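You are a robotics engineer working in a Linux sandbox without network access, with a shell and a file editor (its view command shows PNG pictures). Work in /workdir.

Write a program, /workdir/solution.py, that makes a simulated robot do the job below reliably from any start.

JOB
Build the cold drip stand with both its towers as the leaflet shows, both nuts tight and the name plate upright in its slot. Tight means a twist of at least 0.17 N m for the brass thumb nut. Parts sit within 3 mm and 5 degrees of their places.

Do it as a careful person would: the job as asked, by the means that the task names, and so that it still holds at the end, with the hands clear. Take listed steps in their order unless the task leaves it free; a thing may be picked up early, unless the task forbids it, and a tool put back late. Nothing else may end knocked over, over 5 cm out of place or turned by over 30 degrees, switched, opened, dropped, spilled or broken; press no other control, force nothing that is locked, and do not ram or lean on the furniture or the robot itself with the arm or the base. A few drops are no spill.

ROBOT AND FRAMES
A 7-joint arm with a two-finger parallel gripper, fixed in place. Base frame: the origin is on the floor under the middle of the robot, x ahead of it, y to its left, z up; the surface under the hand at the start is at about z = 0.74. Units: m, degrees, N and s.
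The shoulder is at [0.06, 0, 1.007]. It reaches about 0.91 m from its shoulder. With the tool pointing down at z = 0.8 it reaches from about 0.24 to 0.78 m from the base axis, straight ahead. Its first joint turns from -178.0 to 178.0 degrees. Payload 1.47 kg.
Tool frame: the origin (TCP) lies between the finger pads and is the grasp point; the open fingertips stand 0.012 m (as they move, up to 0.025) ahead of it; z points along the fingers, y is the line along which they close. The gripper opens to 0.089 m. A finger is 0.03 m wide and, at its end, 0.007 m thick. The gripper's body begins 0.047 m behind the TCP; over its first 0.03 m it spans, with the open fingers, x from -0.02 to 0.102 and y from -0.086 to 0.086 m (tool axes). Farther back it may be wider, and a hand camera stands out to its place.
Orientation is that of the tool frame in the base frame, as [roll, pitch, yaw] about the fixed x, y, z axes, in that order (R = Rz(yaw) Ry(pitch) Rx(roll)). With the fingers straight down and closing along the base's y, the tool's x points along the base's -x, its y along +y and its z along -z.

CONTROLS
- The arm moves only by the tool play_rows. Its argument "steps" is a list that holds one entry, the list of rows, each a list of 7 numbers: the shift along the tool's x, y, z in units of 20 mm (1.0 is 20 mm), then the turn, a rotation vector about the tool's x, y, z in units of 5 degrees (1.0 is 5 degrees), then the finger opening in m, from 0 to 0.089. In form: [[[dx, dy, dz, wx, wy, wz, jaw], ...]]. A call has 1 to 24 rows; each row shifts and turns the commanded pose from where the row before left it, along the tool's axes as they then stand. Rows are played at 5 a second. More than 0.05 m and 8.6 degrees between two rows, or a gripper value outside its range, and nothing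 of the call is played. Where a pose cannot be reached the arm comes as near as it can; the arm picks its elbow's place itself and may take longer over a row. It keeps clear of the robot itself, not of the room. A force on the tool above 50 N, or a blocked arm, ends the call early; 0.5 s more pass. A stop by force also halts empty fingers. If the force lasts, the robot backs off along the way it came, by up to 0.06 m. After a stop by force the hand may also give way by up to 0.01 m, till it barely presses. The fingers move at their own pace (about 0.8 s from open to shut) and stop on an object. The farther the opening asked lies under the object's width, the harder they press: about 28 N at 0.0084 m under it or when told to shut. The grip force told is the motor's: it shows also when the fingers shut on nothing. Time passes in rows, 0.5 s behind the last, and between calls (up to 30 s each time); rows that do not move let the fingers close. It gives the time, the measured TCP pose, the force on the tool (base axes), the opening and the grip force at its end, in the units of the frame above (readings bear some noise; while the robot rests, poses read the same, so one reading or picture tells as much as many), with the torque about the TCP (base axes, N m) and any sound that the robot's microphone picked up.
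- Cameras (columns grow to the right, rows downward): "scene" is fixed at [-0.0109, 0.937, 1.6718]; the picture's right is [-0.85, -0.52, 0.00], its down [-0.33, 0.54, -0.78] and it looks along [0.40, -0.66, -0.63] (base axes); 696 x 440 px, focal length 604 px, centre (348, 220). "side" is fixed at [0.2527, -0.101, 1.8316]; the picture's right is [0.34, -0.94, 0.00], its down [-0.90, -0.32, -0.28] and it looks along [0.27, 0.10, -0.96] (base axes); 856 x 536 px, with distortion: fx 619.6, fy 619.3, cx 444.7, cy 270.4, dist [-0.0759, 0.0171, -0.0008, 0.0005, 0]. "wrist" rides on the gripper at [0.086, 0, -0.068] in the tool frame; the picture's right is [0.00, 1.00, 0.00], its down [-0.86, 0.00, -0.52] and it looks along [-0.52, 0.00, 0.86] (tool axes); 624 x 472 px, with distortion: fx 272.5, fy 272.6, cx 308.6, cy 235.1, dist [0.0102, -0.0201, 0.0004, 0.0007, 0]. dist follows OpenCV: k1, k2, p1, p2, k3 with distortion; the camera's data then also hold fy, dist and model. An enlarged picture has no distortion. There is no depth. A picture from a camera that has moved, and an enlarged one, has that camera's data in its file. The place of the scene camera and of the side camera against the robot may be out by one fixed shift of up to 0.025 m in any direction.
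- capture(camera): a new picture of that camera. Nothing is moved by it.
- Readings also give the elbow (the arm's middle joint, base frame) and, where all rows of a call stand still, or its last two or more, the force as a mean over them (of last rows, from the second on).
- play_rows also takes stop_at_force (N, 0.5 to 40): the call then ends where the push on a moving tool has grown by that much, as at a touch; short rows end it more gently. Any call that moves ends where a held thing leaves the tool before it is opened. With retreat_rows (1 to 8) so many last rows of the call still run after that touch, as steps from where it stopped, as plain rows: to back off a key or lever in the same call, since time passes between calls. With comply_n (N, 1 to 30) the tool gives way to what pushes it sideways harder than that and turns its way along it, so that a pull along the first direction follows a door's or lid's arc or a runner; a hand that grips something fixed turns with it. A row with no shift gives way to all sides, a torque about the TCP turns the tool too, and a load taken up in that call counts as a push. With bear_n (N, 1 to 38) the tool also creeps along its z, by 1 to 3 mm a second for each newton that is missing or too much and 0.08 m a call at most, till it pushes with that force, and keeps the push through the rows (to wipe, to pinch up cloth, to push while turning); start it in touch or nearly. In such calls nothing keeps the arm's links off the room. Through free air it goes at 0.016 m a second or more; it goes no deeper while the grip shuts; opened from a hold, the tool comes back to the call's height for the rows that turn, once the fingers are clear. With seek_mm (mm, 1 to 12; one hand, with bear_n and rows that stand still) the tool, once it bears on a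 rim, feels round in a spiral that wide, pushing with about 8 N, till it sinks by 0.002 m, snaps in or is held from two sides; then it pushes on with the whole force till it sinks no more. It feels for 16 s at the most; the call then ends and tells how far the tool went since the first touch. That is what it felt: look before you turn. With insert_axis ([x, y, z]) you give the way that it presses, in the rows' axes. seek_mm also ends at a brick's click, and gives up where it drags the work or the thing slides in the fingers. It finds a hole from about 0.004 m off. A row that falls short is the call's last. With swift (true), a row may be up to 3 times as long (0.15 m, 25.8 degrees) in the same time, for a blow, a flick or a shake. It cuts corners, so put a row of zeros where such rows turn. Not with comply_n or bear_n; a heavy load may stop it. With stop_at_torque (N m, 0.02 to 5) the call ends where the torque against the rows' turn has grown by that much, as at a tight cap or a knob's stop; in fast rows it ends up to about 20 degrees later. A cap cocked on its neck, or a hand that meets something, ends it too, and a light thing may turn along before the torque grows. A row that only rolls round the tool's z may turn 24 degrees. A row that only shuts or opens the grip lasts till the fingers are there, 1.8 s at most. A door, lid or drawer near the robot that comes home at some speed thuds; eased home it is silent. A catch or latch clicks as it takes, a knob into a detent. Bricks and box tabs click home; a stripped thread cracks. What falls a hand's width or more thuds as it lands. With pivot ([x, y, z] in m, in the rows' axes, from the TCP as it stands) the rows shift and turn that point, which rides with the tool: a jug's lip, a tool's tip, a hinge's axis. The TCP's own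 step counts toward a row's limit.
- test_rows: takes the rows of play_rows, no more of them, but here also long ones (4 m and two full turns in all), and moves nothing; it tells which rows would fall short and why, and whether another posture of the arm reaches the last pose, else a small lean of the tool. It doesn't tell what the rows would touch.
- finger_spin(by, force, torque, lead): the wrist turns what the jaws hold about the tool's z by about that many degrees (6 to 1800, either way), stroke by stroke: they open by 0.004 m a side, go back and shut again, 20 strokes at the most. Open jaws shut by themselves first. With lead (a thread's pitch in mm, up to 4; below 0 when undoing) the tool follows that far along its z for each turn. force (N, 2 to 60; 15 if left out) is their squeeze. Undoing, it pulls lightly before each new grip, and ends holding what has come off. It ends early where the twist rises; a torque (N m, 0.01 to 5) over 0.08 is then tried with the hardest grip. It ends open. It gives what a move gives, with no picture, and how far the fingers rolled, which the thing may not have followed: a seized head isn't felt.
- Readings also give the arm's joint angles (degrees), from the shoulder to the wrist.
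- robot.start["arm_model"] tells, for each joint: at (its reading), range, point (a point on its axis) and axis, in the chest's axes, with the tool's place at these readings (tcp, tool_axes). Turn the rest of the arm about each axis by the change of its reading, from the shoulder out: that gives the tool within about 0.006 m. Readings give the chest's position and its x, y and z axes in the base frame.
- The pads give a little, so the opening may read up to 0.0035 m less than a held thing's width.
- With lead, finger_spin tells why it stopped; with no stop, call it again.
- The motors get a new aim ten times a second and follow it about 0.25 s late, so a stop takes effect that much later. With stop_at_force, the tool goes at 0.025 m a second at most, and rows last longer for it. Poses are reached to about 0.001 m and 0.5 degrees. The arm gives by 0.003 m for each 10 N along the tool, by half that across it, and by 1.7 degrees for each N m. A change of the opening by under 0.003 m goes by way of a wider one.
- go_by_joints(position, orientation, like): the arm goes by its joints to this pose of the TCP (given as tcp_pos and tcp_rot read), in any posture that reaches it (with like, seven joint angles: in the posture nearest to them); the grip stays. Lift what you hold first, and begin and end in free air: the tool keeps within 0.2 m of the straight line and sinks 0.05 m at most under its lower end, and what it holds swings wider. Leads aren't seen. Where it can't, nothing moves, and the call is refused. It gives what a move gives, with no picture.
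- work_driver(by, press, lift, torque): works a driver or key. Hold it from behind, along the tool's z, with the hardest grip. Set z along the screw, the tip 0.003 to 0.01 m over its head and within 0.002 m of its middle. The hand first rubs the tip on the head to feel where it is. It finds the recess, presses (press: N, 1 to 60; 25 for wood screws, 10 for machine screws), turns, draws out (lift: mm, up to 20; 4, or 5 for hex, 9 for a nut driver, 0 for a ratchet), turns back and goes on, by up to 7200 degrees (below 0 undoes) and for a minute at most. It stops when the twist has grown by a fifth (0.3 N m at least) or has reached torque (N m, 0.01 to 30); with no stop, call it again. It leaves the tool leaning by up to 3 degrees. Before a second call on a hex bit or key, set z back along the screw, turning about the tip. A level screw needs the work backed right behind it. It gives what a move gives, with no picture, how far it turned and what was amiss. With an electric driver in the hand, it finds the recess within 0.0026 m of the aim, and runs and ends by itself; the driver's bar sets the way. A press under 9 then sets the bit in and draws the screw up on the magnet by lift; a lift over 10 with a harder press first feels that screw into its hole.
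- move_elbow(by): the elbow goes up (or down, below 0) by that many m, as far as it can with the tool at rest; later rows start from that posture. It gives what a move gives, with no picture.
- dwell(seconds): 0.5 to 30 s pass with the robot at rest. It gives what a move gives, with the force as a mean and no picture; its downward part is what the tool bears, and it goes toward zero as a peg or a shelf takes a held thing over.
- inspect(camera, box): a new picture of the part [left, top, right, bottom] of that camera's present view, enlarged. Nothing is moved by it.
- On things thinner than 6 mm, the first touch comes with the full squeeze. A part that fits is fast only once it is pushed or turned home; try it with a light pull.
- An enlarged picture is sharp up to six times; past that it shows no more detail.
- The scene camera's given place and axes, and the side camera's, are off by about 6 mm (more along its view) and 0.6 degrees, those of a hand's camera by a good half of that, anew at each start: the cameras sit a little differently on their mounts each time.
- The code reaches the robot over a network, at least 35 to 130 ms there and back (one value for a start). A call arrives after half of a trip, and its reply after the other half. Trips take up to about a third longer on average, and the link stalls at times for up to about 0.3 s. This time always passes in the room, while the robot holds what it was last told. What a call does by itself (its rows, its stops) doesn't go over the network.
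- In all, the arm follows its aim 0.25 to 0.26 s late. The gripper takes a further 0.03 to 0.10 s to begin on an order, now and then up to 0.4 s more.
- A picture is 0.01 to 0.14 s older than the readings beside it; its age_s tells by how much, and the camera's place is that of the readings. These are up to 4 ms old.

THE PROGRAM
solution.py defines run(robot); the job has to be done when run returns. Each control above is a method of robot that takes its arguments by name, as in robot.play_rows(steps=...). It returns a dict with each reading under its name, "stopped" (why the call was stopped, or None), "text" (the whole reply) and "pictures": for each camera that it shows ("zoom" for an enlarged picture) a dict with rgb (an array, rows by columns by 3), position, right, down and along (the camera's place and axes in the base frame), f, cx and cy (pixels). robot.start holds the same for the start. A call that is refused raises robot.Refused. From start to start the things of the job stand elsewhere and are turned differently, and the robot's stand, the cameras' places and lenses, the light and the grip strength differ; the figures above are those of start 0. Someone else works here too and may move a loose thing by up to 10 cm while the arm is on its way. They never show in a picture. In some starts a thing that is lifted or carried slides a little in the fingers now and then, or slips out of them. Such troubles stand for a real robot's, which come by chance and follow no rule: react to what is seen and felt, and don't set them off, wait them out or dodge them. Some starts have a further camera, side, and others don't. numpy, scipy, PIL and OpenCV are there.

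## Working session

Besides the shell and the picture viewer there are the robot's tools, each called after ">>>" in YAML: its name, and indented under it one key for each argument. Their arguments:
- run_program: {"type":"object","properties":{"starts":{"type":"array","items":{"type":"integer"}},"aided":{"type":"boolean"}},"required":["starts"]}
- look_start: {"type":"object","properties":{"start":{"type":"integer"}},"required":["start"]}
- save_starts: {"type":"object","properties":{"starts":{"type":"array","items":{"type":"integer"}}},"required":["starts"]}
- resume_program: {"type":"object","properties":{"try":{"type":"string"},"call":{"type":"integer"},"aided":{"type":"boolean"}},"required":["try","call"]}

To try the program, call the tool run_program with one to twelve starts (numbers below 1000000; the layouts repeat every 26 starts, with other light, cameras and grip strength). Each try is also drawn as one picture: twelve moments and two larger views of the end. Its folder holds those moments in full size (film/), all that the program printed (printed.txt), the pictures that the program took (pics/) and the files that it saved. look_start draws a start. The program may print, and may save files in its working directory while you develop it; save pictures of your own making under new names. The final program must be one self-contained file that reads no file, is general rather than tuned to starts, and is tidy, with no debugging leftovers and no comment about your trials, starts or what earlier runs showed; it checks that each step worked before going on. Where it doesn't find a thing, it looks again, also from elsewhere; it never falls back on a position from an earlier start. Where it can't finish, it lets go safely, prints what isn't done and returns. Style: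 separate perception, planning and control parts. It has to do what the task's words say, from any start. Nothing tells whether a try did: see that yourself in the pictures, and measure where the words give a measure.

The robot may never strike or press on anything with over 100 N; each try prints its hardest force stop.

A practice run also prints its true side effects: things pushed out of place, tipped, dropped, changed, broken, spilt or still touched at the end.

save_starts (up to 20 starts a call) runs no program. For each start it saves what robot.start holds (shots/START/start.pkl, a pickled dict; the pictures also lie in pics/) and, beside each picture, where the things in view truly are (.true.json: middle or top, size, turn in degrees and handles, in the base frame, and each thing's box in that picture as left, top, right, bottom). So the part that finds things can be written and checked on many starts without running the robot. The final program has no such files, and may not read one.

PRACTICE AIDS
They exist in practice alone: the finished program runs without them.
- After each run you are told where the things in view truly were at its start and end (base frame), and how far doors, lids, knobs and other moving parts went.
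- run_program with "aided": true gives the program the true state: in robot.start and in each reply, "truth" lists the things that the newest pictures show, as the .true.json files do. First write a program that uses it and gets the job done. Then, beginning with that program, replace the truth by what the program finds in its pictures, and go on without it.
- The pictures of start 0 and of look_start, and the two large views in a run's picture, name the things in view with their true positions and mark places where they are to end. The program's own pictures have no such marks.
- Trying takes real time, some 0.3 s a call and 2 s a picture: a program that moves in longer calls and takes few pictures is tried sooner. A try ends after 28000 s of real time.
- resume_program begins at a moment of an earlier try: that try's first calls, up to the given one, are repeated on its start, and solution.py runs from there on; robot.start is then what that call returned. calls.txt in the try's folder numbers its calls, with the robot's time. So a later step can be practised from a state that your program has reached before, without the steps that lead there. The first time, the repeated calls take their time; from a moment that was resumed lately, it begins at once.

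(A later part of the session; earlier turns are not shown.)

```bash
cd /workdir; cat src/c_planning.py
```

```text
# ======================================================================================
# Planning
# ======================================================================================

FINGER_PLAY = 0.016     # by how much the fingers open wider than a part to take it
RELEASE_PLAY = 0.012    # and to let it go
LOOK_AHEAD = 0.020      # from the hand's lowest point down to a part's top when it is looked at
GRASP_GAP, SET_DOWN_GAP, TRAVEL_GAP = 0.005, 0.008, 0.020
NEAREST, FARTHEST = 0.15, UPPER_ARM + FOREARM - 0.010     # from the shoulder to the wrist
NEAREST_LEVEL = 0.084
MOST_TWIST, MOST_ROLL = 160, 25
RIGHTINGS = ((-28, 95), (-28, 80), (-15, 80), (-28, 65), (-15, 65))     # lean at the pick, and turn after it
LEAFLET_SURFACE = np.array([(x, *(share * np.array(LEAFLET_TOP)))
                            for x in spaced(-LEAFLET_HALF_WIDTH, LEAFLET_HALF_WIDTH, 0.012)
                            for share in spaced(0, 1, 0.04)])


class Polar(NamedTuple):
    """A pose of the tool as seen from the shoulder. The twist is its yaw against the bearing."""
    distance: float
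    bearing: float
    twist: float = 0.0
    lean: float = 0.0
    roll: float = 0.0

    def at(self, z):
        x, y = carried(frame(SHOULDER, self.bearing), (self.distance, 0, 0))[:2]
        return tool_pose((x, y, z), self.bearing + self.twist, self.lean, self.roll)


def polar(pose):
    x, y = pose[:2, 3] - SHOULDER[:2]
    bearing, yaw, lean, roll = np.degrees(np.arctan2(
        [y, pose[1, 0], pose[2, 0], -pose[2, 1]], [x, pose[0, 0], np.hypot(*pose[:2, 0]), -pose[2, 2]]))
    return Polar(np.hypot(x, y), bearing, wrapped(yaw - bearing), lean, roll)


def arm_joints(tool):
    """Flange, wrist and elbow for a pose of the tool, with the elbow straight up."""
    axis = tool[:3, 2]
    flange = tool[:3, 3] - WRIST_BACK * axis
    forearm = (flange - SHOULDER) * (1, 1, 0)
    for _ in range(3):
        aside = forearm - (forearm @ axis) * axis
        wrist = flange - WRIST_ASIDE * aside / np.linalg.norm(aside)
        span = wrist - SHOULDER
        level, length = np.hypot(*span[:2]), np.linalg.norm(span)
        outward = np.array([span[0], span[1], 0]) / level
        bend = np.arccos(np.clip((UPPER_ARM ** 2 + length ** 2 - FOREARM ** 2) / (2 * UPPER_ARM * length), -1, 1))
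        rise = np.arctan2(span[2], level) + bend
        elbow = SHOULDER + UPPER_ARM * (np.cos(rise) * outward + np.sin(rise) * UP)
        slope = np.arctan2(wrist[2] - elbow[2], (wrist - elbow) @ outward) - FOREARM_KINK
        forearm = np.cos(slope) * outward + np.sin(slope) * UP
    return flange, wrist, elbow


def in_reach(tool):
    span = arm_joints(tool)[1] - SHOULDER
    return NEAREST < np.linalg.norm(span) < FARTHEST and np.linalg.norm(span[:2]) > NEAREST_LEVEL


def drawn_in(way, z):
    """A polar pose at a height, drawn toward the shoulder as far as is needed to reach it."""
    while way.distance > 0.4 and not in_reach(way.at(z)):
        way = way._replace(distance=way.distance - 0.004)
    return way.at(z)


@dataclass
class Hand:
    """The fingers' opening and, if they hold one, the part's kind and its pose in the tool frame."""
    opening: float
    kind: Kind = None
    hold: np.ndarray = None

    def hang(self, tool):
        """How far the lowest point of hand and held part lies under the TCP."""
        points = corners(np.r_[finger_boxes(self.opening), PALM_BOXES])
        if self.kind is not None:
            points = np.r_[points, Part(self.kind, self.hold).points]
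        return -(points @ tool[2, :3]).min()

    def above(self, tool, z):
        """The pose moved up or down until its lowest point is at a height."""
        return raised(tool, z + self.hang(tool) - tool[2, 3])


def box_gap(points, boxes):
    """The least distance of points in the tool frame from boxes or their mirrors."""
    points = np.abs(points) * (0, 1, 0) + points * (1, 0, 1)
    outside = np.maximum(np.maximum(boxes[:, 0] - points[:, None], points[:, None] - boxes[:, 1]), 0)
    return np.sqrt(np.einsum("ijk,ijk->ij", outside, outside).min(initial=1))


class Room:
    """All that the arm has to keep clear of: the table, and points on what stands on it."""

    def __init__(self, scene):
        rods = np.concatenate([lattice([x], [y], spaced(0, ROD_TOP, 0.006)) for x, y in RODS])
        self.points = np.concatenate(
            [carried(scene.leaflet, LEAFLET_SURFACE), carried(scene.stand, rods)]
            + [part.points for part in scene.known()]).astype(np.float32)

    def gap(self, tool, hand):
        """The least distance of hand, arm and held part from the room, less what each must keep extra."""
        local = (self.points - tool[:3, 3].astype(np.float32)) @ tool[:3, :3].astype(np.float32)
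        local = local[(np.abs(local) < (0.18, 0.14, 0.22)).all(1)]
        gaps = [box_gap(local, finger_boxes(hand.opening)), box_gap(local, PALM_BOXES) - 0.004,
                carried(tool, corners(PALM_BOXES))[:, 2].min() - TABLE_Z]
        if hand.kind is not None:
            gaps.append(Part(hand.kind, hand.hold).gap_to(local).min(initial=1))
        flange, wrist, elbow = arm_joints(tool)
        neck = tool[:3, 3] - 0.17 * tool[:3, 2]
        high = self.points[self.points[:, 2] > min(wrist[2], neck[2]) - 0.1]
        for start, end, radius in ((neck, flange, 0.050), (flange, wrist, 0.060), (wrist, elbow, 0.065)):
            share = np.clip((high - start) @ (end - start) / np.sum((end - start) ** 2), 0, 1)
            distances = np.linalg.norm(high - start - share[:, None] * (end - start), axis=1)
            gaps.append(distances.min(initial=start[2] - TABLE_Z) - radius)
        return min(gaps)

    def shaft_gap(self, tool, hand, height, least):
        """The least gap on the way straight down to a pose; the search ends once it is under least."""
        gap = np.inf
        for rise in spaced(0, height, 0.03):
            pose = raised(tool, rise)
            gap = min(gap, self.gap(pose, hand) if in_reach(pose) else -1)
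            if gap < least:
                break
        return gap


@dataclass(eq=False)
class Grasp:
    """The pose of a part in the tool frame, and its width between the pads."""
    hold: np.ndarray
    width: float

    @property
    def opening(self):
        return min(WIDEST, self.width + FINGER_PLAY)

    def tool(self, part):
        return part.pose @ np.linalg.inv(self.hold)

    def lookout(self, part):
        """The pose from which the part is looked at before it is gripped."""
        return Hand(self.opening).above(self.tool(part), part.top + LOOK_AHEAD)

    def taken(self, part, tool):
        """The hand once its fingers, at the measured pose, have centred the part and turned it into line."""
        x, _, z = (np.linalg.inv(tool) @ self.tool(part))[:3, 3]
        return Hand(self.width, part.kind, frame((x, 0, z), pitch=turn_between(tool, self.tool(part))[1]) @ self.hold)


def reach_down(point, yaw, lean, width):
    """The tool pose whose pads reach down to a point. With a lean, it lies toward their lower corner."""
    pose, tip = tool_pose((0, 0, 0), yaw, lean), fingertip(width)
    x, y, _ = carried(pose, (-PAD_HALF_WIDTH * np.clip(lean / 50, -1, 1), 0, tip))
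    drop = tip * np.cos(np.radians(lean)) + PAD_HALF_WIDTH * abs(np.sin(np.radians(lean)))
    return shifted(pose, np.add(point, (-x, -y, drop)))


def top_grasp(kind, yaw, lean=0.0, width=None, bite=None):
    """A grasp of an upright part, with the yaw and the lean in the part's frame."""
    width, bite = width or kind.width, bite or kind.bite
    return Grasp(np.linalg.inv(reach_down((0, 0, kind.height - bite), yaw, lean, width)), width)


def building_grasps(part):
    """Grasps with which a part can be put into its place."""
    if part.has_fallen:
        return []
    return [top_grasp(part.kind, yaw) for yaw in range(0, 360, 10 if part.kind.is_round else 180)]


def lying_grasps(part, turn, leans):
    """Grasps round the waist of a fallen part, with the camera turned from the side of its top."""
    kind, (low, high) = part.kind, part.kind.waist
    heading = np.degrees(np.arctan2(part.pose[1, 2], part.pose[0, 2]))
    grasps = []
    for lean, height in lattice(leans, [(low + high) / 2, high if tilt_of(part.pose) < 135 else low]):
        waist, width = carried(part.pose, (0, 0, height)), kind.width_at(height)
        bite = min(0.010, waist[2] - max(part.bottom, TABLE_Z) - 0.002)
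        hold = np.linalg.inv(reach_down(waist - (0, 0, bite), heading + turn, lean, width)) @ part.pose
        grasps += [Grasp(hold @ frame(yaw=spin), width) for spin in range(0, 360, 20 if kind.is_round else 360)]
    return grasps


def righting_grasps(part):
    """Grasps that bring a part a step nearer to its place."""
    return lying_grasps(part, 0, [RIGHTINGS[0][0]]) if part.has_fallen else building_grasps(part)


def moving_grasps(part):
    """Grasps that only serve to move a part on the table."""
    kind = part.kind
    if part.has_fallen:
        return [grasp for turn in (0, 180) for grasp in lying_grasps(part, turn, [0, 15, -15, 30, 45])]
    if kind.is_round:
        ways = [(polar(part.pose).bearing - yaw_of(part.pose) + twist, kind.width) for twist in range(-150, 165, 15)]
    else:
        ways = [(0, kind.width), (180, kind.width), (90, kind.span), (270, kind.span)]
    return [top_grasp(kind, yaw, lean, width, kind.deep_bite) for lean in (0, 10, -10, 20, -20, 30, -30, 38, 44, 50, 55)
            for yaw, width in ways]


def best_grasp(scene, part, grasps, twist=0.0):
    """The grasp with most room, least lean and least turning of the wrist; None if none is clear."""
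    room, best, least_cost = Room(scene.without(part)), None, np.inf
    for grasp in grasps:
        tool = grasp.tool(part)
        way = polar(tool)
        cost = abs(way.lean) / 15 + abs(way.roll) / 8 + abs(way.twist - twist) / 120
        if cost >= least_cost or abs(way.roll) > MOST_ROLL or abs(way.twist) > MOST_TWIST:
            continue
        if (Hand(grasp.opening).hang(tool) > tool[2, 3] - TABLE_Z
                or box_gap(Part(part.kind, grasp.hold).points, PALM_BOXES) < 0.003):
            continue
        gap = room.shaft_gap(tool, Hand(grasp.opening), grasp.lookout(part)[2, 3] - tool[2, 3] + 0.02, GRASP_GAP)
        cost += 200 * max(0.0, 0.022 - gap)
        if gap >= GRASP_GAP and cost < least_cost:
            best, least_cost = grasp, cost
    return best


def scene_at_turn(scene, kind):
    """The scene as it will be when the last part of a kind is fetched."""
    earlier = LEAFLET_ORDER[:LEAFLET_ORDER.index(kind)]
    built = [(other, seat) for other in earlier for seat in other.seats]
    built += [(kind, seat) for seat in kind.seats if len(kind.seats) > 1]
    return replace(scene, built=built, loose=[part for part in scene.loose if part.kind not in earlier])


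def will_be_shut_in(scene, part):
    """Whether the growing stand will stand in the way of picking the part up."""
    in_front = scene.base().gap_to(part.middle) > 0.22 and polar(part.pose).distance < polar(scene.stand).distance
    if in_front or part.is_on_stand:
        return False
    later = scene_at_turn(scene, part.kind)
    if best_grasp(later, part, building_grasps(part)):
        return False
    grasps = moving_grasps(part)
    now, then = (best_grasp(state, part, grasps) for state in (replace(later, built=scene.built), later))
    return now is not None and then is not now


def free_spot(scene, part, hand, tilt):
    """The tool pose at which a part can be let go at a tilt so that it can be picked up in its turn."""
    others, kind = scene.without(part), part.kind
    upright_lean = np.degrees(np.arctan2(hand.hold[0, 2], -hand.hold[2, 2]))
    lean = upright_lean - np.copysign(tilt, upright_lean)
    lowered = hand.above(tool_pose((0, 0, 0), 0, lean), TABLE_Z)
    if (carried(lowered, corners(PALM_BOXES))[:, 2].min() < TABLE_Z + SET_DOWN_GAP
            or Part(kind, lowered @ hand.hold).bottom > TABLE_Z + 0.008):
        return None

    half = np.array(scene.table_size) / 2
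    spots = carried(scene.table, lattice(spaced(-half[0], half[0], 0.02), spaced(-half[1], half[1], 0.02), [0]))
    distances, radius = np.linalg.norm(spots[:, :2] - SHOULDER[:2], axis=1), kind.size[1] / 2
    space = np.min([other.gap_to(spots) for other in others.known()], 0) - radius
    nearest, farthest, margin = (0.36, 0.62, 0.07) if part.has_fallen else (0.28, 0.68, 0.03)
    usable = scene.on_table(spots, radius + margin) & (distances > nearest) & (distances < farthest) & (space > 0.02)
    costs = np.linalg.norm(spots - part.middle, axis=1) + 6 * np.maximum(0, 0.055 - space)

    twist = polar(part.pose @ np.linalg.inv(hand.hold)).twist
    twists = np.copysign(90, [twist, -twist]) if part.has_fallen else [twist]
    room, later = Room(others), scene_at_turn(others, kind)
    for spot in spots[usable][np.argsort(costs[usable])]:
        for twist in twists:
            tool = frame(yaw=polar(frame(spot)).bearing + twist) @ lowered
            tool = shifted(tool, (spot - Part(kind, tool @ hand.hold).middle) * (1, 1, 0))
            moved = Part(kind, tool @ hand.hold).settled()
            if (scene.on_table(moved.points, 0.02).all()
                    and room.shaft_gap(tool, hand, 0.09, SET_DOWN_GAP) >= SET_DOWN_GAP
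                    and all(best_grasp(state, moved, righting_grasps(moved)) for state in (later, others))):
                return tool
    return None


@dataclass
class Move:
    """A part, its grasp, and the tool pose at which it is set down."""
    part: Part
    grasp: Grasp
    release: np.ndarray


def plan_move(scene, part):
    """How to stand a part up or to bring it where it can be gripped better; None if there is no way."""
    tilt = tilt_of(part.pose) if part.has_fallen else 0.0
    ways = [(lying_grasps(part, 0, [lean]), max(0.0, tilt - turn)) for lean, turn in RIGHTINGS
            if part.has_fallen and part.kind.rest_tilt(max(0.0, tilt - turn)) < max(1, tilt - 30)]
    for grasps, tilt_after in ways + [(moving_grasps(part), tilt)]:
        grasp = best_grasp(scene, part, grasps)
        if grasp is not None:
            release = free_spot(scene, part, Hand(grasp.opening, part.kind, grasp.hold), tilt_after)
            if release is not None:
                return Move(part, grasp, release)
    return None


def plan_access(scene, part):
    """The move of a part, or else of a neighbour without which it can be gripped; None if there is none."""
    neighbours = sorted(scene.without(part).loose, key=lambda other: apart(other.pose, part.pose))[:8]
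    blockers = (other for other in neighbours if best_grasp(scene.without(other), part, moving_grasps(part)))
    return plan_move(scene, part) or next(filter(None, (plan_move(scene, other) for other in blockers)), None)


def placement(scene, seat, hand, twist):
    """The tool pose that brings the held part to its seat, with the fingers closing across the stand."""
    beside = [part for part in scene.built_parts() if apart(part.pose, seat) > 0.001] + scene.loose
    room = Room(replace(scene, built=[], loose=beside))

    def cost(tool):
        gap, way = room.gap(tool, Hand(hand.kind.width + RELEASE_PLAY)), polar(tool)
        return 400 * max(0.0, 0.012 - gap) + abs(way.twist - twist) / 120 + 9 * (abs(way.twist) > MOST_TWIST)

    tool = np.linalg.inv(hand.hold)
    return min((seat @ frame(yaw=turn - yaw_of(tool)) @ tool for turn in (0, 180)), key=cost)


def grasp_in_place(scene, part, twist):
    """The grasp of a part on the stand, as if it had just been put there."""
    hand = Hand(part.kind.width, part.kind, top_grasp(part.kind, 0).hold)
    return Grasp(np.linalg.inv(placement(scene.without(part), part.pose, hand, twist)) @ part.pose, hand.opening)


def travel_floor(scene, hand):
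    """The height at which hand and held part pass over every loose part, wherever it is."""
    tallest = max([part.kind.height for part in scene.loose] + [CARAFE.height if hand.kind is None else 0])
    return TABLE_Z + tallest + TRAVEL_GAP


def route(room, start, goal, hand, floor):
    """Legs of poses from start to goal: up, round the shoulder over all that is in the way, and down.

    Between the first leg and the last, hand and part stay above the floor. Without a room, that is all.
    """
    first, last = polar(start), polar(goal)
    change = Polar(*np.abs(np.subtract(last, first)))
    level = np.hypot(change.distance, np.radians(change.bearing) * max(first.distance, last.distance))
    count = int(max(level / 0.025, (change.bearing + change.twist) / 8, (change.lean + change.roll) / 4)) + 2
    stations = [Polar(*values) for values in np.linspace(first, last, count)]
    needed = np.array([max(floor + hand.hang(station.at(0)), min(start[2, 3], goal[2, 3])) for station in stations])
    needed[0], needed[-1] = max(needed[0], start[2, 3]), max(needed[-1], goal[2, 3])

    @cache
    def is_clear(index, z):
        return room is None or room.gap(drawn_in(stations[index], z), hand) >= TRAVEL_GAP

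    for _ in range(60):
        heights = ndimage.maximum_filter1d(needed, 3)
        heights = np.minimum(np.maximum.accumulate(heights), np.maximum.accumulate(heights[::-1])[::-1])
        heights = (heights - 0.03 * np.abs(np.arange(count)[:, None] - np.arange(count))).max(1)
        low = np.array([not is_clear(index, z) for index, z in enumerate(heights)])
        if not low.any():
            poses = [drawn_in(station, z) for station, z in zip(stations, heights)]
            return [start, poses[0]], poses, [poses[-1], goal]
        needed[low] = heights[low] + 0.01
    return None


def survey_poses(scene, offset):
    """Poses from which the hand camera sees the whole table, shifted along it by the offset."""
    along = np.array([-1, -1 / 3, 1 / 3, 1]) * scene.table_size[0] / 3 + offset
    poses = []
    for spot in [(x, -0.18) for x in along] + [(x, 0.08) for x in along[::-1]]:
        distance, bearing = polar(scene.table @ frame((*spot, 0)))[:2]
        reachable = np.clip(distance, 0.42, 0.76)
        lean = 15 + np.degrees(np.arctan2(distance - reachable, 0.43))
        poses.append(Polar(reachable, bearing, 0, lean).at(TABLE_Z + 0.43) @ frame(-CAMERA_AT))
    return poses


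def close_poses(scene, site):
    """Views of a site from three sides, from as low as the room allows even with the next part built in."""
    room = Room(replace(scene, built=scene.built + scene.left_to_do()[:1]))
    distance, bearing = polar(frame(site))[:2]
    poses = []
    for twist in (-90, 0, 90):
        choices = [drawn_in(Polar(max(distance, 0.27), bearing, twist), z) for z in TABLE_Z + spaced(0.20, 0.36, 0.02)]
        poses.append(next((pose for pose in choices if room.gap(pose, Hand(WIDEST)) > 0.04), choices[-1]))
    return poses
```

```bash
cd /workdir; cat src/d_control.py; cat dev/hooks.py; cat dev/lib.py
```

```text
# ======================================================================================
# Control
# ======================================================================================

SURVEY_BOX, CLOSE_BOX = [104, 0, 520, 314], [130, 125, 490, 397]
SQUEEZE = 0.012         # by how much the opening asked lies under a held part's width
NUT_PITCH_MM, NUT_TORQUE = 1.0, 0.22


class Mishap(Exception):
    """A step didn't work, but may if it is tried again."""


def line(start, goal, step=0.04, turn_step=8.0):
    """Evenly spaced poses after the start, up to the goal."""
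    shift, turn = goal[:3, 3] - start[:3, 3], turn_between(start, goal)
    count = int(max(np.linalg.norm(shift) / step, np.linalg.norm(turn) / turn_step)) + 1
    poses = [shifted(start, shift * (i + 1) / count) for i in range(count)]
    for i, pose in enumerate(poses):
        pose[:3, :3] = start[:3, :3] @ Rotation.from_rotvec(turn * (i + 1) / count, degrees=True).as_matrix()
    return poses


class Aim:
    """A Kalman filter for the robot's commanded pose: rows shift it, and readings scatter about it."""
    SCATTER = np.diag([0.001] * 3 + [0.004] * 3) ** 2

    def __init__(self, pose):
        self.pose, self.doubt = pose, 2 * self.SCATTER

    def follow(self, goal, measured):
        x, y, z = goal[:3, 3] - self.pose[:3, 3]
        lever = np.eye(6)
        lever[:3, 3:] = [[0, z, -y], [-z, 0, x], [y, -x, 0]]
        doubt = lever @ self.doubt @ lever.T + 0.02 * self.SCATTER
        gain = doubt @ np.linalg.inv(doubt + self.SCATTER)
        error = gain @ np.r_[measured[:3, 3] - goal[:3, 3],
                             Rotation.from_matrix(measured[:3, :3] @ goal[:3, :3].T).as_rotvec()]
        self.pose, self.doubt = shifted(goal, error[:3]), doubt - gain @ doubt
        self.pose[:3, :3] = Rotation.from_rotvec(error[3:]).as_matrix() @ goal[:3, :3]

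    def halt(self, measured):
        """Takes the measured position as the commanded one, as after a stop on a straight way."""
        self.pose = shifted(self.pose, measured[:3, 3] - self.pose[:3, 3])
        self.doubt[:3, :3] += self.SCATTER[:3, :3]


class Arm:
    def __init__(self, robot):
        self.robot, self.mount = robot, Mount()
        self.hand, self.jaw = Hand(WIDEST), WIDEST
        self.read(robot.start)
        self.aim = Aim(self.pose)

    def read(self, reply):
        self.reply, self.opening = reply, reply["gripper_width"]
        self.pose = frame(reply["tcp_pos"], *reply["tcp_rot"][::-1])

    def look(self, box):
        picture = self.robot.inspect(camera="wrist", box=box)["pictures"]["zoom"]
        dev_shot(self, picture)  # DEV
        return View(picture, self.pose, self.opening, self.mount)

    def play(self, poses, **options):
        """Moves through the poses, and tells whether the last was reached without a stop."""
        for first in range(0, len(poses), 24):
            batch = poses[first:first + 24]
            rows = [np.r_[(np.linalg.inv(a) @ b)[:3, 3] / 0.02, turn_between(a, b) / 5, self.jaw].tolist()
                    for a, b in zip([self.aim.pose] + batch, batch)]
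            self.read(self.robot.play_rows(steps=[rows], **options))
            dev_move(self, batch, options)  # DEV
            if (self.reply["stopped"] or np.linalg.norm(self.pose[:3, 3] - batch[-1][:3, 3]) > 0.008
                    or np.linalg.norm(turn_between(self.pose, batch[-1])) > 4):
                if "stop_at_force" in options:
                    self.aim.halt(self.pose)
                else:
                    self.aim = Aim(self.pose)
                return False
            if first + 24 < len(poses):
                self.aim.pose = batch[-1]
            else:
                self.aim.follow(batch[-1], self.pose)
        return True

    def travel(self, legs):
        """Moves along the legs, with a short rest after each so that no corner is cut."""
        poses = []
        for leg in legs:
            if len(leg) > 2 or not np.allclose(leg[0], leg[1], atol=0.001):
                poses += [pose for a, b in zip(leg, leg[1:]) for pose in line(a, b)] + [leg[-1]]
        arrived = self.play(poses or [legs[-1][-1]])
        self.check_hold()
        if not arrived:
            raise Mishap(f"the arm didn't get where it was going ({self.reply['stopped']})")

    def rise(self, height, step=0.015):
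        goal = raised(self.aim.pose, height)
        self.play(line(self.aim.pose, goal, step) + [goal])

    def feel_toward(self, goal, force):
        """Goes straight from the measured pose to the goal, and tells whether something was touched before it."""
        self.aim = Aim(self.pose)
        return not self.play(line(self.pose, goal, 0.006), stop_at_force=force, comply_n=20)

    def line_up(self, goal):
        """Comes down toward a goal in short steps, until the reading shows no level error."""
        self.play(line(self.aim.pose, raised(goal, 0.009), 0.008))
        for height in spaced(0.0075, 0, 0.0015):
            self.feel_toward(raised(goal, height), 5)
            if apart(self.pose, goal) < 0.0004:
                break

    def seek(self):
        """Bears down on a rim and feels round until the held part sinks."""
        self.play([self.aim.pose] * 3, bear_n=8, seek_mm=4)
        self.aim = Aim(self.pose)

    def elbow_has_strayed(self):
        return abs(self.reply["joint angles"][2]) > 30

    def straighten_elbow(self):
        joints, way = self.reply["joint angles"], polar(self.pose)
        with suppress(self.robot.Refused):
            self.read(self.robot.go_by_joints(position=self.reply["tcp_pos"], orientation=self.reply["tcp_rot"],
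                                              like=[way.bearing, joints[1], 0, joints[3], 0, joints[5], -way.twist]))
            print('    straighten', joints, self.reply['joint angles'], self.reply['t'])  # DEV
            self.aim = Aim(self.pose)

    def set_jaw(self, opening):
        self.jaw = float(np.clip(opening, 0, WIDEST))
        self.play([self.aim.pose])

    def grip(self, width):
        """Shuts the fingers, and tells whether they hold something of that width."""
        self.set_jaw(width - SQUEEZE)
        return -0.004 < self.opening - width < 0.003

    def release(self, opening):
        self.hand = Hand(min(opening, WIDEST))
        self.set_jaw(opening)

    def held(self):
        return Part(self.hand.kind, self.pose @ self.hand.hold)

    def check_hold(self):
        if self.hand.kind is not None and self.opening < self.jaw + 0.003:
            name, self.hand = self.hand.kind.name, Hand(self.jaw)
            raise Mishap(f"the {name} slipped out of the fingers")

    def spin_nut(self):
        """Runs the held nut down its thread until the twist rises. The fingers end open."""
        self.hand = Hand(NUT.width + RELEASE_PLAY)
        self.jaw = self.hand.opening
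        for _ in range(5):
            self.read(self.robot.finger_spin(by=1800, force=15, torque=NUT_TORQUE, lead=NUT_PITCH_MM))
            print('    spin', self.reply['fingers rolled'], self.reply['tcp_pos'], self.reply['tcp_rot'], self.reply['stopped'], self.reply['t'])  # DEV
            if self.reply["stopped"]:
                break
        self.aim = Aim(self.pose)

    def twist_nut(self):
        """Turns the gripped nut in small steps until it is tight, and gives the twist that it took."""
        twists = []
        for _ in range(40):
            self.play([self.aim.pose @ frame(yaw=1.5)])
            twists.append(self.reply["moment"][2])
            if len(twists) >= 3 and np.mean(twists[-3:]) >= NUT_TORQUE:
                break
        print('    twists', twists)  # DEV
        return np.convolve(twists, np.ones(3) / 3, "valid").max()

import pickle, time, sys
np.set_printoptions(suppress=True, precision=2, linewidth=200)
DEV_CALLS, DEV_STATE, DEV_SKIP = [0], None, True
def dev_shot(arm, picture):
    DEV_CALLS[0] += 1
    d = dict({k: v for k, v in picture.items() if k != 'rgb'}, tool=arm.pose, width=arm.opening, t=arm.reply['t'], mount=arm.mount.error.copy(),
             tag=sys._getframe(2).f_code.co_name, kind=arm.hand.kind and arm.hand.kind.name, hold=arm.hand.hold, truth=arm.reply.get('truth'),
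             png=cv2.imencode('.png', picture['rgb'][..., ::-1])[1])
    with open('shots.pk', 'ab') as f: pickle.dump(d, f)
    print('   shot', DEV_CALLS[0] - 1)
def dev_move(arm, batch, options):
    r = arm.reply
    print('   %-11s t%.0f n%d' % (sys._getframe(2).f_code.co_name, r['t'], len(batch)), (arm.pose[:3, 3] * 1000).round(1), 'err', ((arm.pose[:3, 3] - batch[-1][:3, 3]) * 1000).round(1),
          'F', r['ft_force'], 'w %.1f/%.0f' % (r['gripper_width'] * 1000, r['grip_force']), 'J3 %.0f J7 %.0f' % (r['joint angles'][2], r['joint angles'][6]), (r['stopped'] or '')[:70], r.get('sound') or '')
def dev_save(job, name):
    s = job.scene
    pickle.dump(dict(table=s.table, size=s.table_size, stand=s.stand, leaflet=s.leaflet, loose=[(p.kind.name, p.pose) for p in s.loose], built=[(k.name, q) for k, q in s.built], off=job.off_centre,
                     mount=job.arm.mount.error, aim=job.arm.aim.pose, jaw=job.arm.jaw, t=job.arm.reply['t'], tool=job.arm.pose, hand=(job.arm.hand.opening, job.arm.hand.kind and job.arm.hand.kind.name, job.arm.hand.hold)),
                open('state_%s.pkl' % name, 'wb'))
DEV_MISHAPS = []
def dev_mishap(job, step, mishap):
    DEV_MISHAPS.append(step); dev_save(job, 'm%d' % len(DEV_MISHAPS))
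    print('!! mishap m%d t %.1f' % (len(DEV_MISHAPS), job.arm.reply['t']))
    if str(mishap).startswith('no ') or DEV_MISHAPS.count(step) > 3 or len(DEV_MISHAPS) > 7: raise mishap
def _wrap():
    install, stock, clear, init = Job.install, Job.take_stock, Job.clear_the_way, Job.__init__
    def _install(job, kind, seat):
        n = len(job.scene.built)
        print('== step', n, kind.name, 't', job.arm.reply['t'], 'cpu %.0f' % time.process_time()); dev_save(job, '%d%s' % (n, 'r' * sum(step == (kind, seat) for step in DEV_MISHAPS)))
        install(job, kind, seat)
    def _init(job, robot):
        if DEV_STATE is None: return init(job, robot)
        d = pickle.loads(DEV_STATE); K = {k.name: k for k in LEAFLET_ORDER}; K[None] = None
        job.arm = Arm(robot); job.off_centre = d.get('off', {})
        job.scene = Scene(d['table'], d['size'], d['stand'], d['leaflet'], [Part(K[n], p) for n, p in d['loose']], [(K[n], q) for n, q in d['built']])
        o, k, h = d.get('hand', (d['jaw'], None, None))
        job.arm.mount.error = d['mount']; job.arm.aim = Aim(d['aim']); job.arm.jaw = d['jaw']; job.arm.hand = Hand(o, K[k], h)
        job.skip = DEV_RESUME
    def _stock(job):
        if getattr(job, 'skip', None) == 'step': return
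        if getattr(job, 'skip', None) == 'mishap': job.skip = None; job.empty_hand()
        stock(job)
    def _clear(job):
        if getattr(job, 'skip', None) == 'step': job.skip = None; return
        clear(job)
    Job.install, Job.take_stock, Job.clear_the_way, Job.__init__ = _install, _stock, _clear, _init
_wrap()
import glob,pickle,json,time,sys
exec(''.join(open(f).read() for f in sorted(glob.glob('/workdir/src/[a-e]_*.py'))))
np.set_printoptions(suppress=True,precision=2,linewidth=190)
def mkview(s,mount):
    r=s['tcp_rot']; return View(s,frame(s['tcp_pos'],r[2],r[1],r[0]),s.get('width',.089),mount)
NAMES=dict(carafe=CARAFE,column=COLUMN,glass=GLASS,basket=BASKET,disc=DISC,valve=VALVE,tank=TANK,lid=LID)
def truth(st): return [(NAMES[t['name'].split()[-1]],frame((*t['centre'][:2],.74))) for t in json.load(open(f'/workdir/shots/{st%26}/pics/000_side.true.json'))['things']]
def start(st): return pickle.load(open(f'/workdir/shots/{st}/start.pkl','rb'))
def draw(view,rgb,items,scale=1):
    im=cv2.resize(rgb,None,fx=scale,fy=scale,interpolation=cv2.INTER_CUBIC) if scale!=1 else rgb.copy()
    for edges,pose,col in items:
        _,px,_,sh=view.trace(edges,pose)
        for u in px[sh]: cv2.circle(im,tuple(np.int32(((u+.5)*scale-.5)*16)),14,col,-1,cv2.LINE_AA,4)
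    return im
def sheet(ims,cols,name='a',w=None):
    w=w or ims[0].shape[1]; h=int(w*ims[0].shape[0]/ims[0].shape[1]); ims=[cv2.resize(i,(w,h),interpolation=cv2.INTER_AREA) for i in ims]
    ims+=[ims[0]*0]*(-len(ims)%cols)
    cv2.imwrite(f'/workdir/pics/{name}.png',np.vstack([np.hstack(ims[i:i+cols]) for i in range(0,len(ims),cols)])[...,::-1])
def shots(run):
    out=[]
    with open(f'/workdir/runs/{run}/shots.pk','rb') as f:
        while True:
            try: s=pickle.load(f)
            except EOFError: break
            s['rgb']=cv2.imdecode(s['png'],1)[...,::-1].copy(); out.append(s)
    return out
def vw(s,mount=None): return View(s,s['tool'],s['width'],mount or Mount(s['mount']))
KINDS={k.name:k for k in LEAFLET_ORDER}
def state(run,n):
    d=pickle.load(open(f'/workdir/runs/{run}/state_{n}.pkl','rb'))
    return Scene(d['table'], d['size'], d['stand'], d['leaflet'], [Part(KINDS[n], p) for n, p in d['loose']], [(KINDS[n], q) for n, q in d['built']])
FIX={'015_start1':[-1.87,2.7,1.48,-3.08,5.49,7.14,-2.02],'015_start3':[1.07,1.39,1.97,3.04,0.05,-0.7,-0.12],'015_start4':[1.42,0.1,-1.58,0.27,0.17,0.18,-1.03],'015_start5':[0.89,3.27,4.95,-0.06,-0.55,-1.06,-0.06],'015_start6':[-0.9,0.97,4.65,4.71,1.01,1.79,0.53],'015_start7':[2.83,-2.68,-4.19,-1.37,0.22,2.98,0.45]}
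import io,contextlib
def quiet(f,*a,**k):
    b=io.StringIO()
    with contextlib.redirect_stdout(b): r=f(*a,**k)
    return r,b.getvalue().strip()
def plan_view(sc,tools=(),name=None,scale=800):
    T=np.linalg.inv(sc.table); im=np.full((int(.8*scale),int(1.35*scale),3),255,np.uint8)
    px=lambda p:np.int32((carried(T,p)[...,:2]*(1,-1)+(.675,.4))*scale)
    h=np.array(sc.table_size)/2; cv2.polylines(im,[px(carried(sc.table,[(-h[0],-h[1],0),(h[0],-h[1],0),(h[0],h[1],0),(-h[0],h[1],0)]))],True,(0,120,0))
    for p in sc.known():
        cv2.polylines(im,[cv2.convexHull(px(p.points))],True,(0,0,0)); cv2.putText(im,p.kind.name.split()[-1][:6],tuple(px(p.middle)-(15,0)),0,.35,(0,0,200))
    cv2.polylines(im,[cv2.convexHull(px(carried(sc.leaflet,LEAFLET_SURFACE)))],True,(150,150,150))
    for tool,o in tools:
        for b in list(finger_boxes(o))+list(PALM_BOXES):
            for pts in np.split(corners([b]),2): cv2.polylines(im,[cv2.convexHull(px(carried(tool,pts)))],True,(255,0,0))
    if name: cv2.imwrite(f'/workdir/pics/{name}.png',im[...,::-1])
    return im
```

```bash
cd /workdir; cat src/e_job.py
```

```text
# ======================================================================================
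# The job
# ======================================================================================

SURVEY_OFFSETS = (0.0, 0.10, -0.10)
STACKED = (GLASS, BASKET, VALVE, TANK, LID)
HOVER = 0.022           # from a held part's foot down to what it goes into, while it is looked at
SEATED = 0.0025         # how far over its seat a part may come to rest
TIGHT = 0.17
MISHAPS_PER_STEP = 6


class Job:
    def __init__(self, robot):
        self.arm = Arm(robot)
        self.scene = Scene(*find_table(robot.start["pictures"]["scene"]))
        self.off_centre = {}    # for each tower, how far its topmost part sits from its axis

    # ---- Moving

    def go_to(self, goal, floor=None):
        arm = self.arm
        if arm.hand.kind is None and arm.elbow_has_strayed():
            way = polar(arm.pose)
            self.follow_route(Polar(np.clip(way.distance, 0.4, 0.5), way.bearing, way.twist).at(TABLE_Z + 0.40), floor)
            arm.straighten_elbow()
        self.follow_route(goal, floor)

    def follow_route(self, goal, floor):
        scene, arm = self.scene, self.arm
        if scene.stand is None:
            legs = route(None, arm.aim.pose, goal, arm.hand, TABLE_Z + 0.32)
        else:
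            legs = route(Room(scene), arm.aim.pose, goal, arm.hand, floor or travel_floor(scene, arm.hand))
        if legs is None:
            raise Mishap("there is no clear way for the arm")
        arm.travel(legs)

    # ---- Looking round

    def views_from(self, poses, box):
        self.arm.release(WIDEST)
        views = []
        for pose in poses:
            self.go_to(pose, TABLE_Z + 0.17)
            views.append(self.arm.look(box))
        return views

    def close_views(self, site):
        views = self.views_from(close_poses(self.scene, site), SURVEY_BOX)
        for view in views:
            view.hide_leaflet(self.scene.leaflet)
        return views

    def place_stand(self, survey):
        """Finds table, leaflet and stand in the survey, and tells whether that worked.

        The stand is then measured from close by, and while it is bare the camera is calibrated on it.
        """
        scene, mount = self.scene, None if self.scene.built else self.arm.mount
        if scene.leaflet is None:
            scene.table, scene.table_size = TableMap(survey, scene.table, np.add(scene.table_size, 0.1)).table()
            scene.leaflet = TableMap(survey, scene.table, scene.table_size).leaflet()
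        stand = None if scene.leaflet is None else find_stand(map_of(survey, scene), scene)
        if stand is not None:
            scene.stand = fit_stand(survey, replace(scene, stand=stand), mount)
            scene.stand = fit_stand(survey + self.close_views(scene.stand[:3, 3]), scene, mount)
            print('stand', scene.stand[:2, 3] * 1000, yaw_of(scene.stand), 'mount', self.arm.mount.error * 1000)  # DEV
        return stand is not None

    def examine(self, site):
        """Looks at a site from three sides, and notes a missing part that is there in any attitude."""
        scene = self.scene
        views = [view.without(scene.known()) for view in self.close_views(site)]
        area, found = TableMap(views, frame((*site[:2], TABLE_Z)), (0.16, 0.16)), []
        for kind in set(scene.missing()):
            middles = [middle for middle in area.patches(scene, kind, 1) if np.hypot(*(middle - site)[:2]) > 0.012]
            found += [find_lying(views, kind, middle) for middle in [site] + middles]
        score, part = max(found, key=lambda item: item[0], default=(0, None))
        if score > 0.43:
            scene.loose.append(part)

    def examine_seat(self):
        """Notes the part whose turn it is if it has come to rest on the stand."""
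        kind, seat = self.scene.left_to_do()[0]
        pose = self.scene.seat_pose(kind, seat)
        part = find_landed(self.close_views(pose[:3, 3]), kind, pose)
        if part is not None:
            self.scene.loose.append(part)

    def find_missing(self, survey, earlier):
        """Adds the upright parts in the survey, and examines newcomers, poor matches and odd patches."""
        scene = self.scene
        found = find_parts(map_of(survey, scene), scene)
        scene.loose += found
        for part, score in found.items():
            stayed = any(other.kind is part.kind and apart(other.pose, part.pose) < 0.004 for other in earlier)
            print('    found', part.kind.name, (part.pose[:2, 3] * 1000).round(), '%.2f' % score, stayed)  # DEV
            if score < 0.5 or (earlier and not stayed):
                scene.loose.remove(part)
                self.examine(part.middle)
        if earlier and scene.left_to_do()[0][0] in scene.missing() and not any(part.is_on_stand for part in scene.loose):
            self.examine_seat()
        for kind in set(scene.missing()):
            views = [view.without(scene.known()) for view in survey]
            for site in map_of(views, scene).patches(scene, kind, scene.missing().count(kind) + 1):
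                if kind in scene.missing() and all(part.gap_to(site) > 0 for part in scene.loose):
                    self.examine(site)

    def take_stock(self):
        """Finds leaflet, stand and loose parts, with further rounds of views while anything is missing."""
        scene, survey, placed = self.scene, [], False
        earlier = list(scene.loose)
        for offset in SURVEY_OFFSETS:
            survey += self.views_from(survey_poses(scene, offset), SURVEY_BOX)
            if not placed:
                placed = self.place_stand(survey)
                scene.loose = [] if placed else scene.loose
            if placed:
                self.find_missing(survey, earlier)
                print('stock', len(scene.loose), 'missing', [kind.name for kind in scene.missing()])  # DEV
                if not scene.missing():
                    return
        if not placed:
            raise Mishap("the stand's base wasn't found")

    # ---- Picking and setting down

    def approach(self, part, grasp):
        self.arm.jaw = self.arm.hand.opening = grasp.opening
        self.go_to(grasp.lookout(part))

    def take(self, part, grasp):
        """Goes down from the lookout and grips a part."""
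        arm, name, tool = self.arm, part.kind.name, grasp.tool(part)
        arm.play(line(arm.aim.pose, raised(grasp.lookout(part), 0.006 - LOOK_AHEAD), 0.01))
        if arm.feel_toward(tool, 6) and arm.pose[2, 3] > tool[2, 3] + 0.002:
            raise Mishap(f"the fingers met something beside the {name}")
        if not arm.grip(grasp.width):
            raise Mishap(f"the fingers didn't get hold of the {name}")
        self.scene.loose.remove(part)
        arm.hand = grasp.taken(part, arm.pose)

    def pick(self, part, grasp):
        """Looks at a part from close by, grips it and lifts it."""
        self.approach(part, grasp)
        pose = locate(self.arm.look(CLOSE_BOX), part)
        if pose is None:
            raise Mishap(f"the {part.kind.name} isn't where it was")
        part.pose = pose
        self.take(part, grasp)
        self.arm.rise((grasp.lookout(part) - grasp.tool(part))[2, 3])
        self.arm.check_hold()

    def set_down(self, release):
        """Lowers the held part onto the table by touch and lets it go."""
        arm = self.arm
        self.go_to(raised(release, 0.025))
        arm.feel_toward(raised(release, -0.004), 4)
        arm.check_hold()
        part = arm.held().settled()
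        arm.release(arm.hand.opening + FINGER_PLAY)
        self.scene.loose.append(part)
        arm.rise(arm.hand.above(arm.pose, part.top + LOOK_AHEAD)[2, 3] - arm.pose[2, 3])

    def make(self, move):
        print('  move', move.part.kind.name, (move.part.pose[:3, 3] * 1000).round(), 'tilt %.0f' % tilt_of(move.part.pose), np.array(polar(move.grasp.tool(move.part))), '->', np.array(polar(move.release)))  # DEV
        self.pick(move.part, move.grasp)
        self.set_down(move.release)

    def clear_the_way(self):
        """Moves the parts that the growing stand would shut in."""
        for part in list(self.scene.loose):
            move = plan_move(self.scene, part) if will_be_shut_in(self.scene, part) else None
            if move is not None:
                self.make(move)

    def fetch(self, kind, seat):
        """Picks a part of the kind from above, after standing it up or moving it or a neighbour if need be."""
        scene = self.scene
        for _ in range(6):
            parts = sorted((part for part in scene.loose if part.kind is kind), key=lambda part: apart(part.pose, seat))
            if not parts:
                raise Mishap(f"no {kind.name} was found")
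            for part in parts:
                grasp = best_grasp(scene, part, building_grasps(part), polar(self.arm.pose).twist)
                if grasp is not None:
                    return self.pick(part, grasp)
            move = next(filter(None, (plan_access(scene, part) for part in parts)), None)
            if move is None:
                break
            self.make(move)
        raise Mishap(f"the {kind.name} can't be reached")

    def empty_hand(self):
        """Sets a held part down on a free spot, or takes the empty fingers off what they touch."""
        arm = self.arm
        if arm.hand.kind is not None:
            part = arm.held()
            release = free_spot(self.scene, part, arm.hand, 0.0)
            if release is None:
                raise Mishap(f"there is no free spot for the {part.kind.name}")
            self.set_down(release)
        else:
            arm.release(arm.opening + RELEASE_PLAY)
            arm.rise(0.05, 0.005)

    # ---- Building

    def rest_pose(self, kind, seat):
        """Where a part is lowered to: in line with the part under it, but drawn a little toward the axis."""
        offset = self.off_centre.get(seat, np.zeros(3))
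        pull = 0.0 if kind is DISC else min(1.0, 0.0004 / (np.linalg.norm(offset) + 1e-9))
        return shifted(raised(self.scene.seat_pose(kind, seat), kind.let_go), offset * (1 - pull))

    def insert(self, seat):
        """Brings the held part to its seat: a nut onto its thread, and a disc over its ledge."""
        arm, scene, kind = self.arm, self.scene, self.arm.hand.kind
        rest, entry = self.rest_pose(kind, seat), kind.entry - kind.seat - kind.let_go
        for _ in range(4):
            self.go_to(raised(placement(scene, rest, arm.hand, polar(arm.pose).twist), entry + HOVER))
            view = arm.look(CLOSE_BOX)
            if len(scene.built) < 2 and not shows_base(view.without([arm.held()]), scene):
                raise Mishap("the stand's base isn't where it was")
            arm.hand.hold = hold_in(view, kind, arm.hand.hold)
            arm.line_up(raised(placement(scene, rest, arm.hand, polar(arm.pose).twist), entry + 0.003))
            if self.sink(seat):
                return
        raise Mishap(f"the {kind.name} doesn't go into its place")

    def sink(self, seat):
        """Feels the held part into its seat and tells whether it went in; if not, it is drawn out again."""
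        kind = self.arm.hand.kind
        rest, entry = self.rest_pose(kind, seat), kind.entry - kind.seat - kind.let_go
        short = self.lower(rest)
        if SEATED < short < entry + SEATED and kind is not DISC:
            self.arm.seek()
            short = self.lower(rest)
        if -0.0035 - kind.let_go < short < SEATED:
            return True
        self.arm.rise(entry + HOVER - short, 0.003)
        return False

    def lower(self, rest):
        """Lowers the held part as long as it gives way, and tells how far it stays over the rest pose."""
        arm, kind = self.arm, self.arm.hand.kind
        beyond, force = {DISC: (0.0, 3), COLUMN: (0.005, 10)}.get(kind, (0.005, 5))
        short = arm.held().pose[2, 3] - rest[2, 3]
        while True:
            arm.feel_toward(raised(arm.pose, -short - beyond), force)
            arm.check_hold()
            before, short = short, arm.held().pose[2, 3] - rest[2, 3]
            print('    short %.1f' % (short * 1000), ((arm.held().pose - rest)[:2, 3] * 1000).round(1))  # DEV
            if short < SEATED or before - short < 0.007:
                return short

    def centre(self, seat):
        """Slides the seated part, within its play, onto the axis of its tower."""
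        arm = self.arm
        for _ in range(2):
            offset = (self.scene.seat_pose(arm.hand.kind, seat) - arm.held().pose)[:3, 3] * (1, 1, 0)
            if np.linalg.norm(offset) > 0.0007:
                arm.feel_toward(shifted(arm.pose, offset), 3)
        print('    centred', ((arm.held().pose - self.scene.seat_pose(arm.hand.kind, seat))[:3, 3] * 1000).round(1))  # DEV

    def tighten(self, seat):
        """Spins the held nut down, then grips it anew and twists it until the wrist feels that it is tight."""
        arm, nut = self.arm, Part(NUT, self.scene.seat_pose(NUT, seat))
        if DEV_SKIP: return arm.release(NUT.width + RELEASE_PLAY)  # DEV
        tool = top_grasp(NUT, polar(nut.pose).bearing + 30 - yaw_of(nut.pose)).tool(nut)
        taken = 0.0
        for _ in range(4):
            if taken < TIGHT / 2:
                arm.spin_nut()
            arm.play(line(arm.aim.pose, raised(tool, 0.003), 0.01))
            arm.feel_toward(tool, 6)
            taken = arm.twist_nut() if arm.grip(NUT.width) else 0.0
            arm.release(NUT.width + RELEASE_PLAY)
            if taken > TIGHT + 0.01:
                return
        raise Mishap("the thumb nut doesn't get tight")

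    def press_disc(self, seat):
        """Presses the disc flat onto its ledge with the shut fingers, and checks its height."""
        arm, disc = self.arm, Part(DISC, self.scene.seat_pose(DISC, seat))
        arm.rise(0.015)
        arm.set_jaw(0)
        tool = arm.hand.above(arm.aim.pose, disc.top)
        for force in (4, 8):
            arm.feel_toward(raised(tool, -0.004), force)
            print('    disc %.1f' % ((arm.pose - tool)[2, 3] * 1000))  # DEV
            if abs(arm.pose[2, 3] - tool[2, 3]) < SEATED:
                return
        raise Mishap("the spreader disc doesn't lie flat")

    def check_seat(self, kind, seat):
        """Looks at a part that was just put in its place, and notes how it sits."""
        arm, part = self.arm, Part(kind, self.scene.seat_pose(kind, seat))
        arm.rise(arm.hand.above(arm.pose, part.top + LOOK_AHEAD)[2, 3] - arm.pose[2, 3])
        found = pose_near(arm.look(CLOSE_BOX), kind, part.pose)
        if found is None or tilt_of(found) > 5:
            raise Mishap(f"the {kind.name} doesn't sit in its place")
        if kind in STACKED:
            self.off_centre[seat] = (found - part.pose)[:3, 3] * (1, 1, 0)

    def reseat(self, part, seat):
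        """Takes hold of a part that rests on the stand and works it into its seat; a disc is left to be pressed."""
        grasp = grasp_in_place(self.scene, part, polar(self.arm.pose).twist)
        if part.kind is DISC:
            self.scene.loose.remove(part)
            return self.approach(Part(DISC, self.scene.seat_pose(DISC, seat)), grasp)
        self.approach(part, grasp)
        self.take(part, grasp)
        if not self.sink(seat):
            self.insert(seat)

    def install(self, kind, seat):
        landed = next((part for part in self.scene.loose if part.kind is kind and part.is_on_stand), None)
        if landed is None:
            self.fetch(kind, self.scene.seat_pose(kind, seat))
            self.insert(seat)
        else:
            self.reseat(landed, seat)
        if kind in STACKED:
            self.centre(seat)
        if kind is NUT:
            self.tighten(seat)
        else:
            self.arm.release(kind.width + RELEASE_PLAY)
        if kind is DISC:
            self.press_disc(seat)
        self.check_seat(kind, seat)
        self.scene.built.append((kind, seat))

    def build(self):
        """Works through the leaflet, and after each mishap takes stock anew."""
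        scene, mishaps = self.scene, Counter()
        while scene.left_to_do():
            try:
                if mishaps:
                    self.empty_hand()
                self.take_stock()
                self.clear_the_way()
                while scene.left_to_do():
                    self.install(*scene.left_to_do()[0])
            except Mishap as mishap:
                step = scene.left_to_do()[0]
                mishaps[step] += 1
                if mishaps[step] == MISHAPS_PER_STEP:
                    raise
                print(f"Looking again: {mishap}.")
                dev_mishap(self, step, mishap)  # DEV

    def withdraw(self):
        self.empty_hand()
        self.go_to(Polar(0.33, polar(self.scene.table).bearing).at(TABLE_Z + 0.38))


def run(robot):
    job = Job(robot)
    for stage in (job.build, job.withdraw):
        try:
            stage()
        except (Mishap, robot.Refused) as reason:
            print(f"Stopped: {reason}.")
    left = job.scene.left_to_do()
    print("Not done: " + ", ".join(kind.name for kind, _ in left) if left else "The stand is built.")
    print('=' * 1100)  # DEV
```

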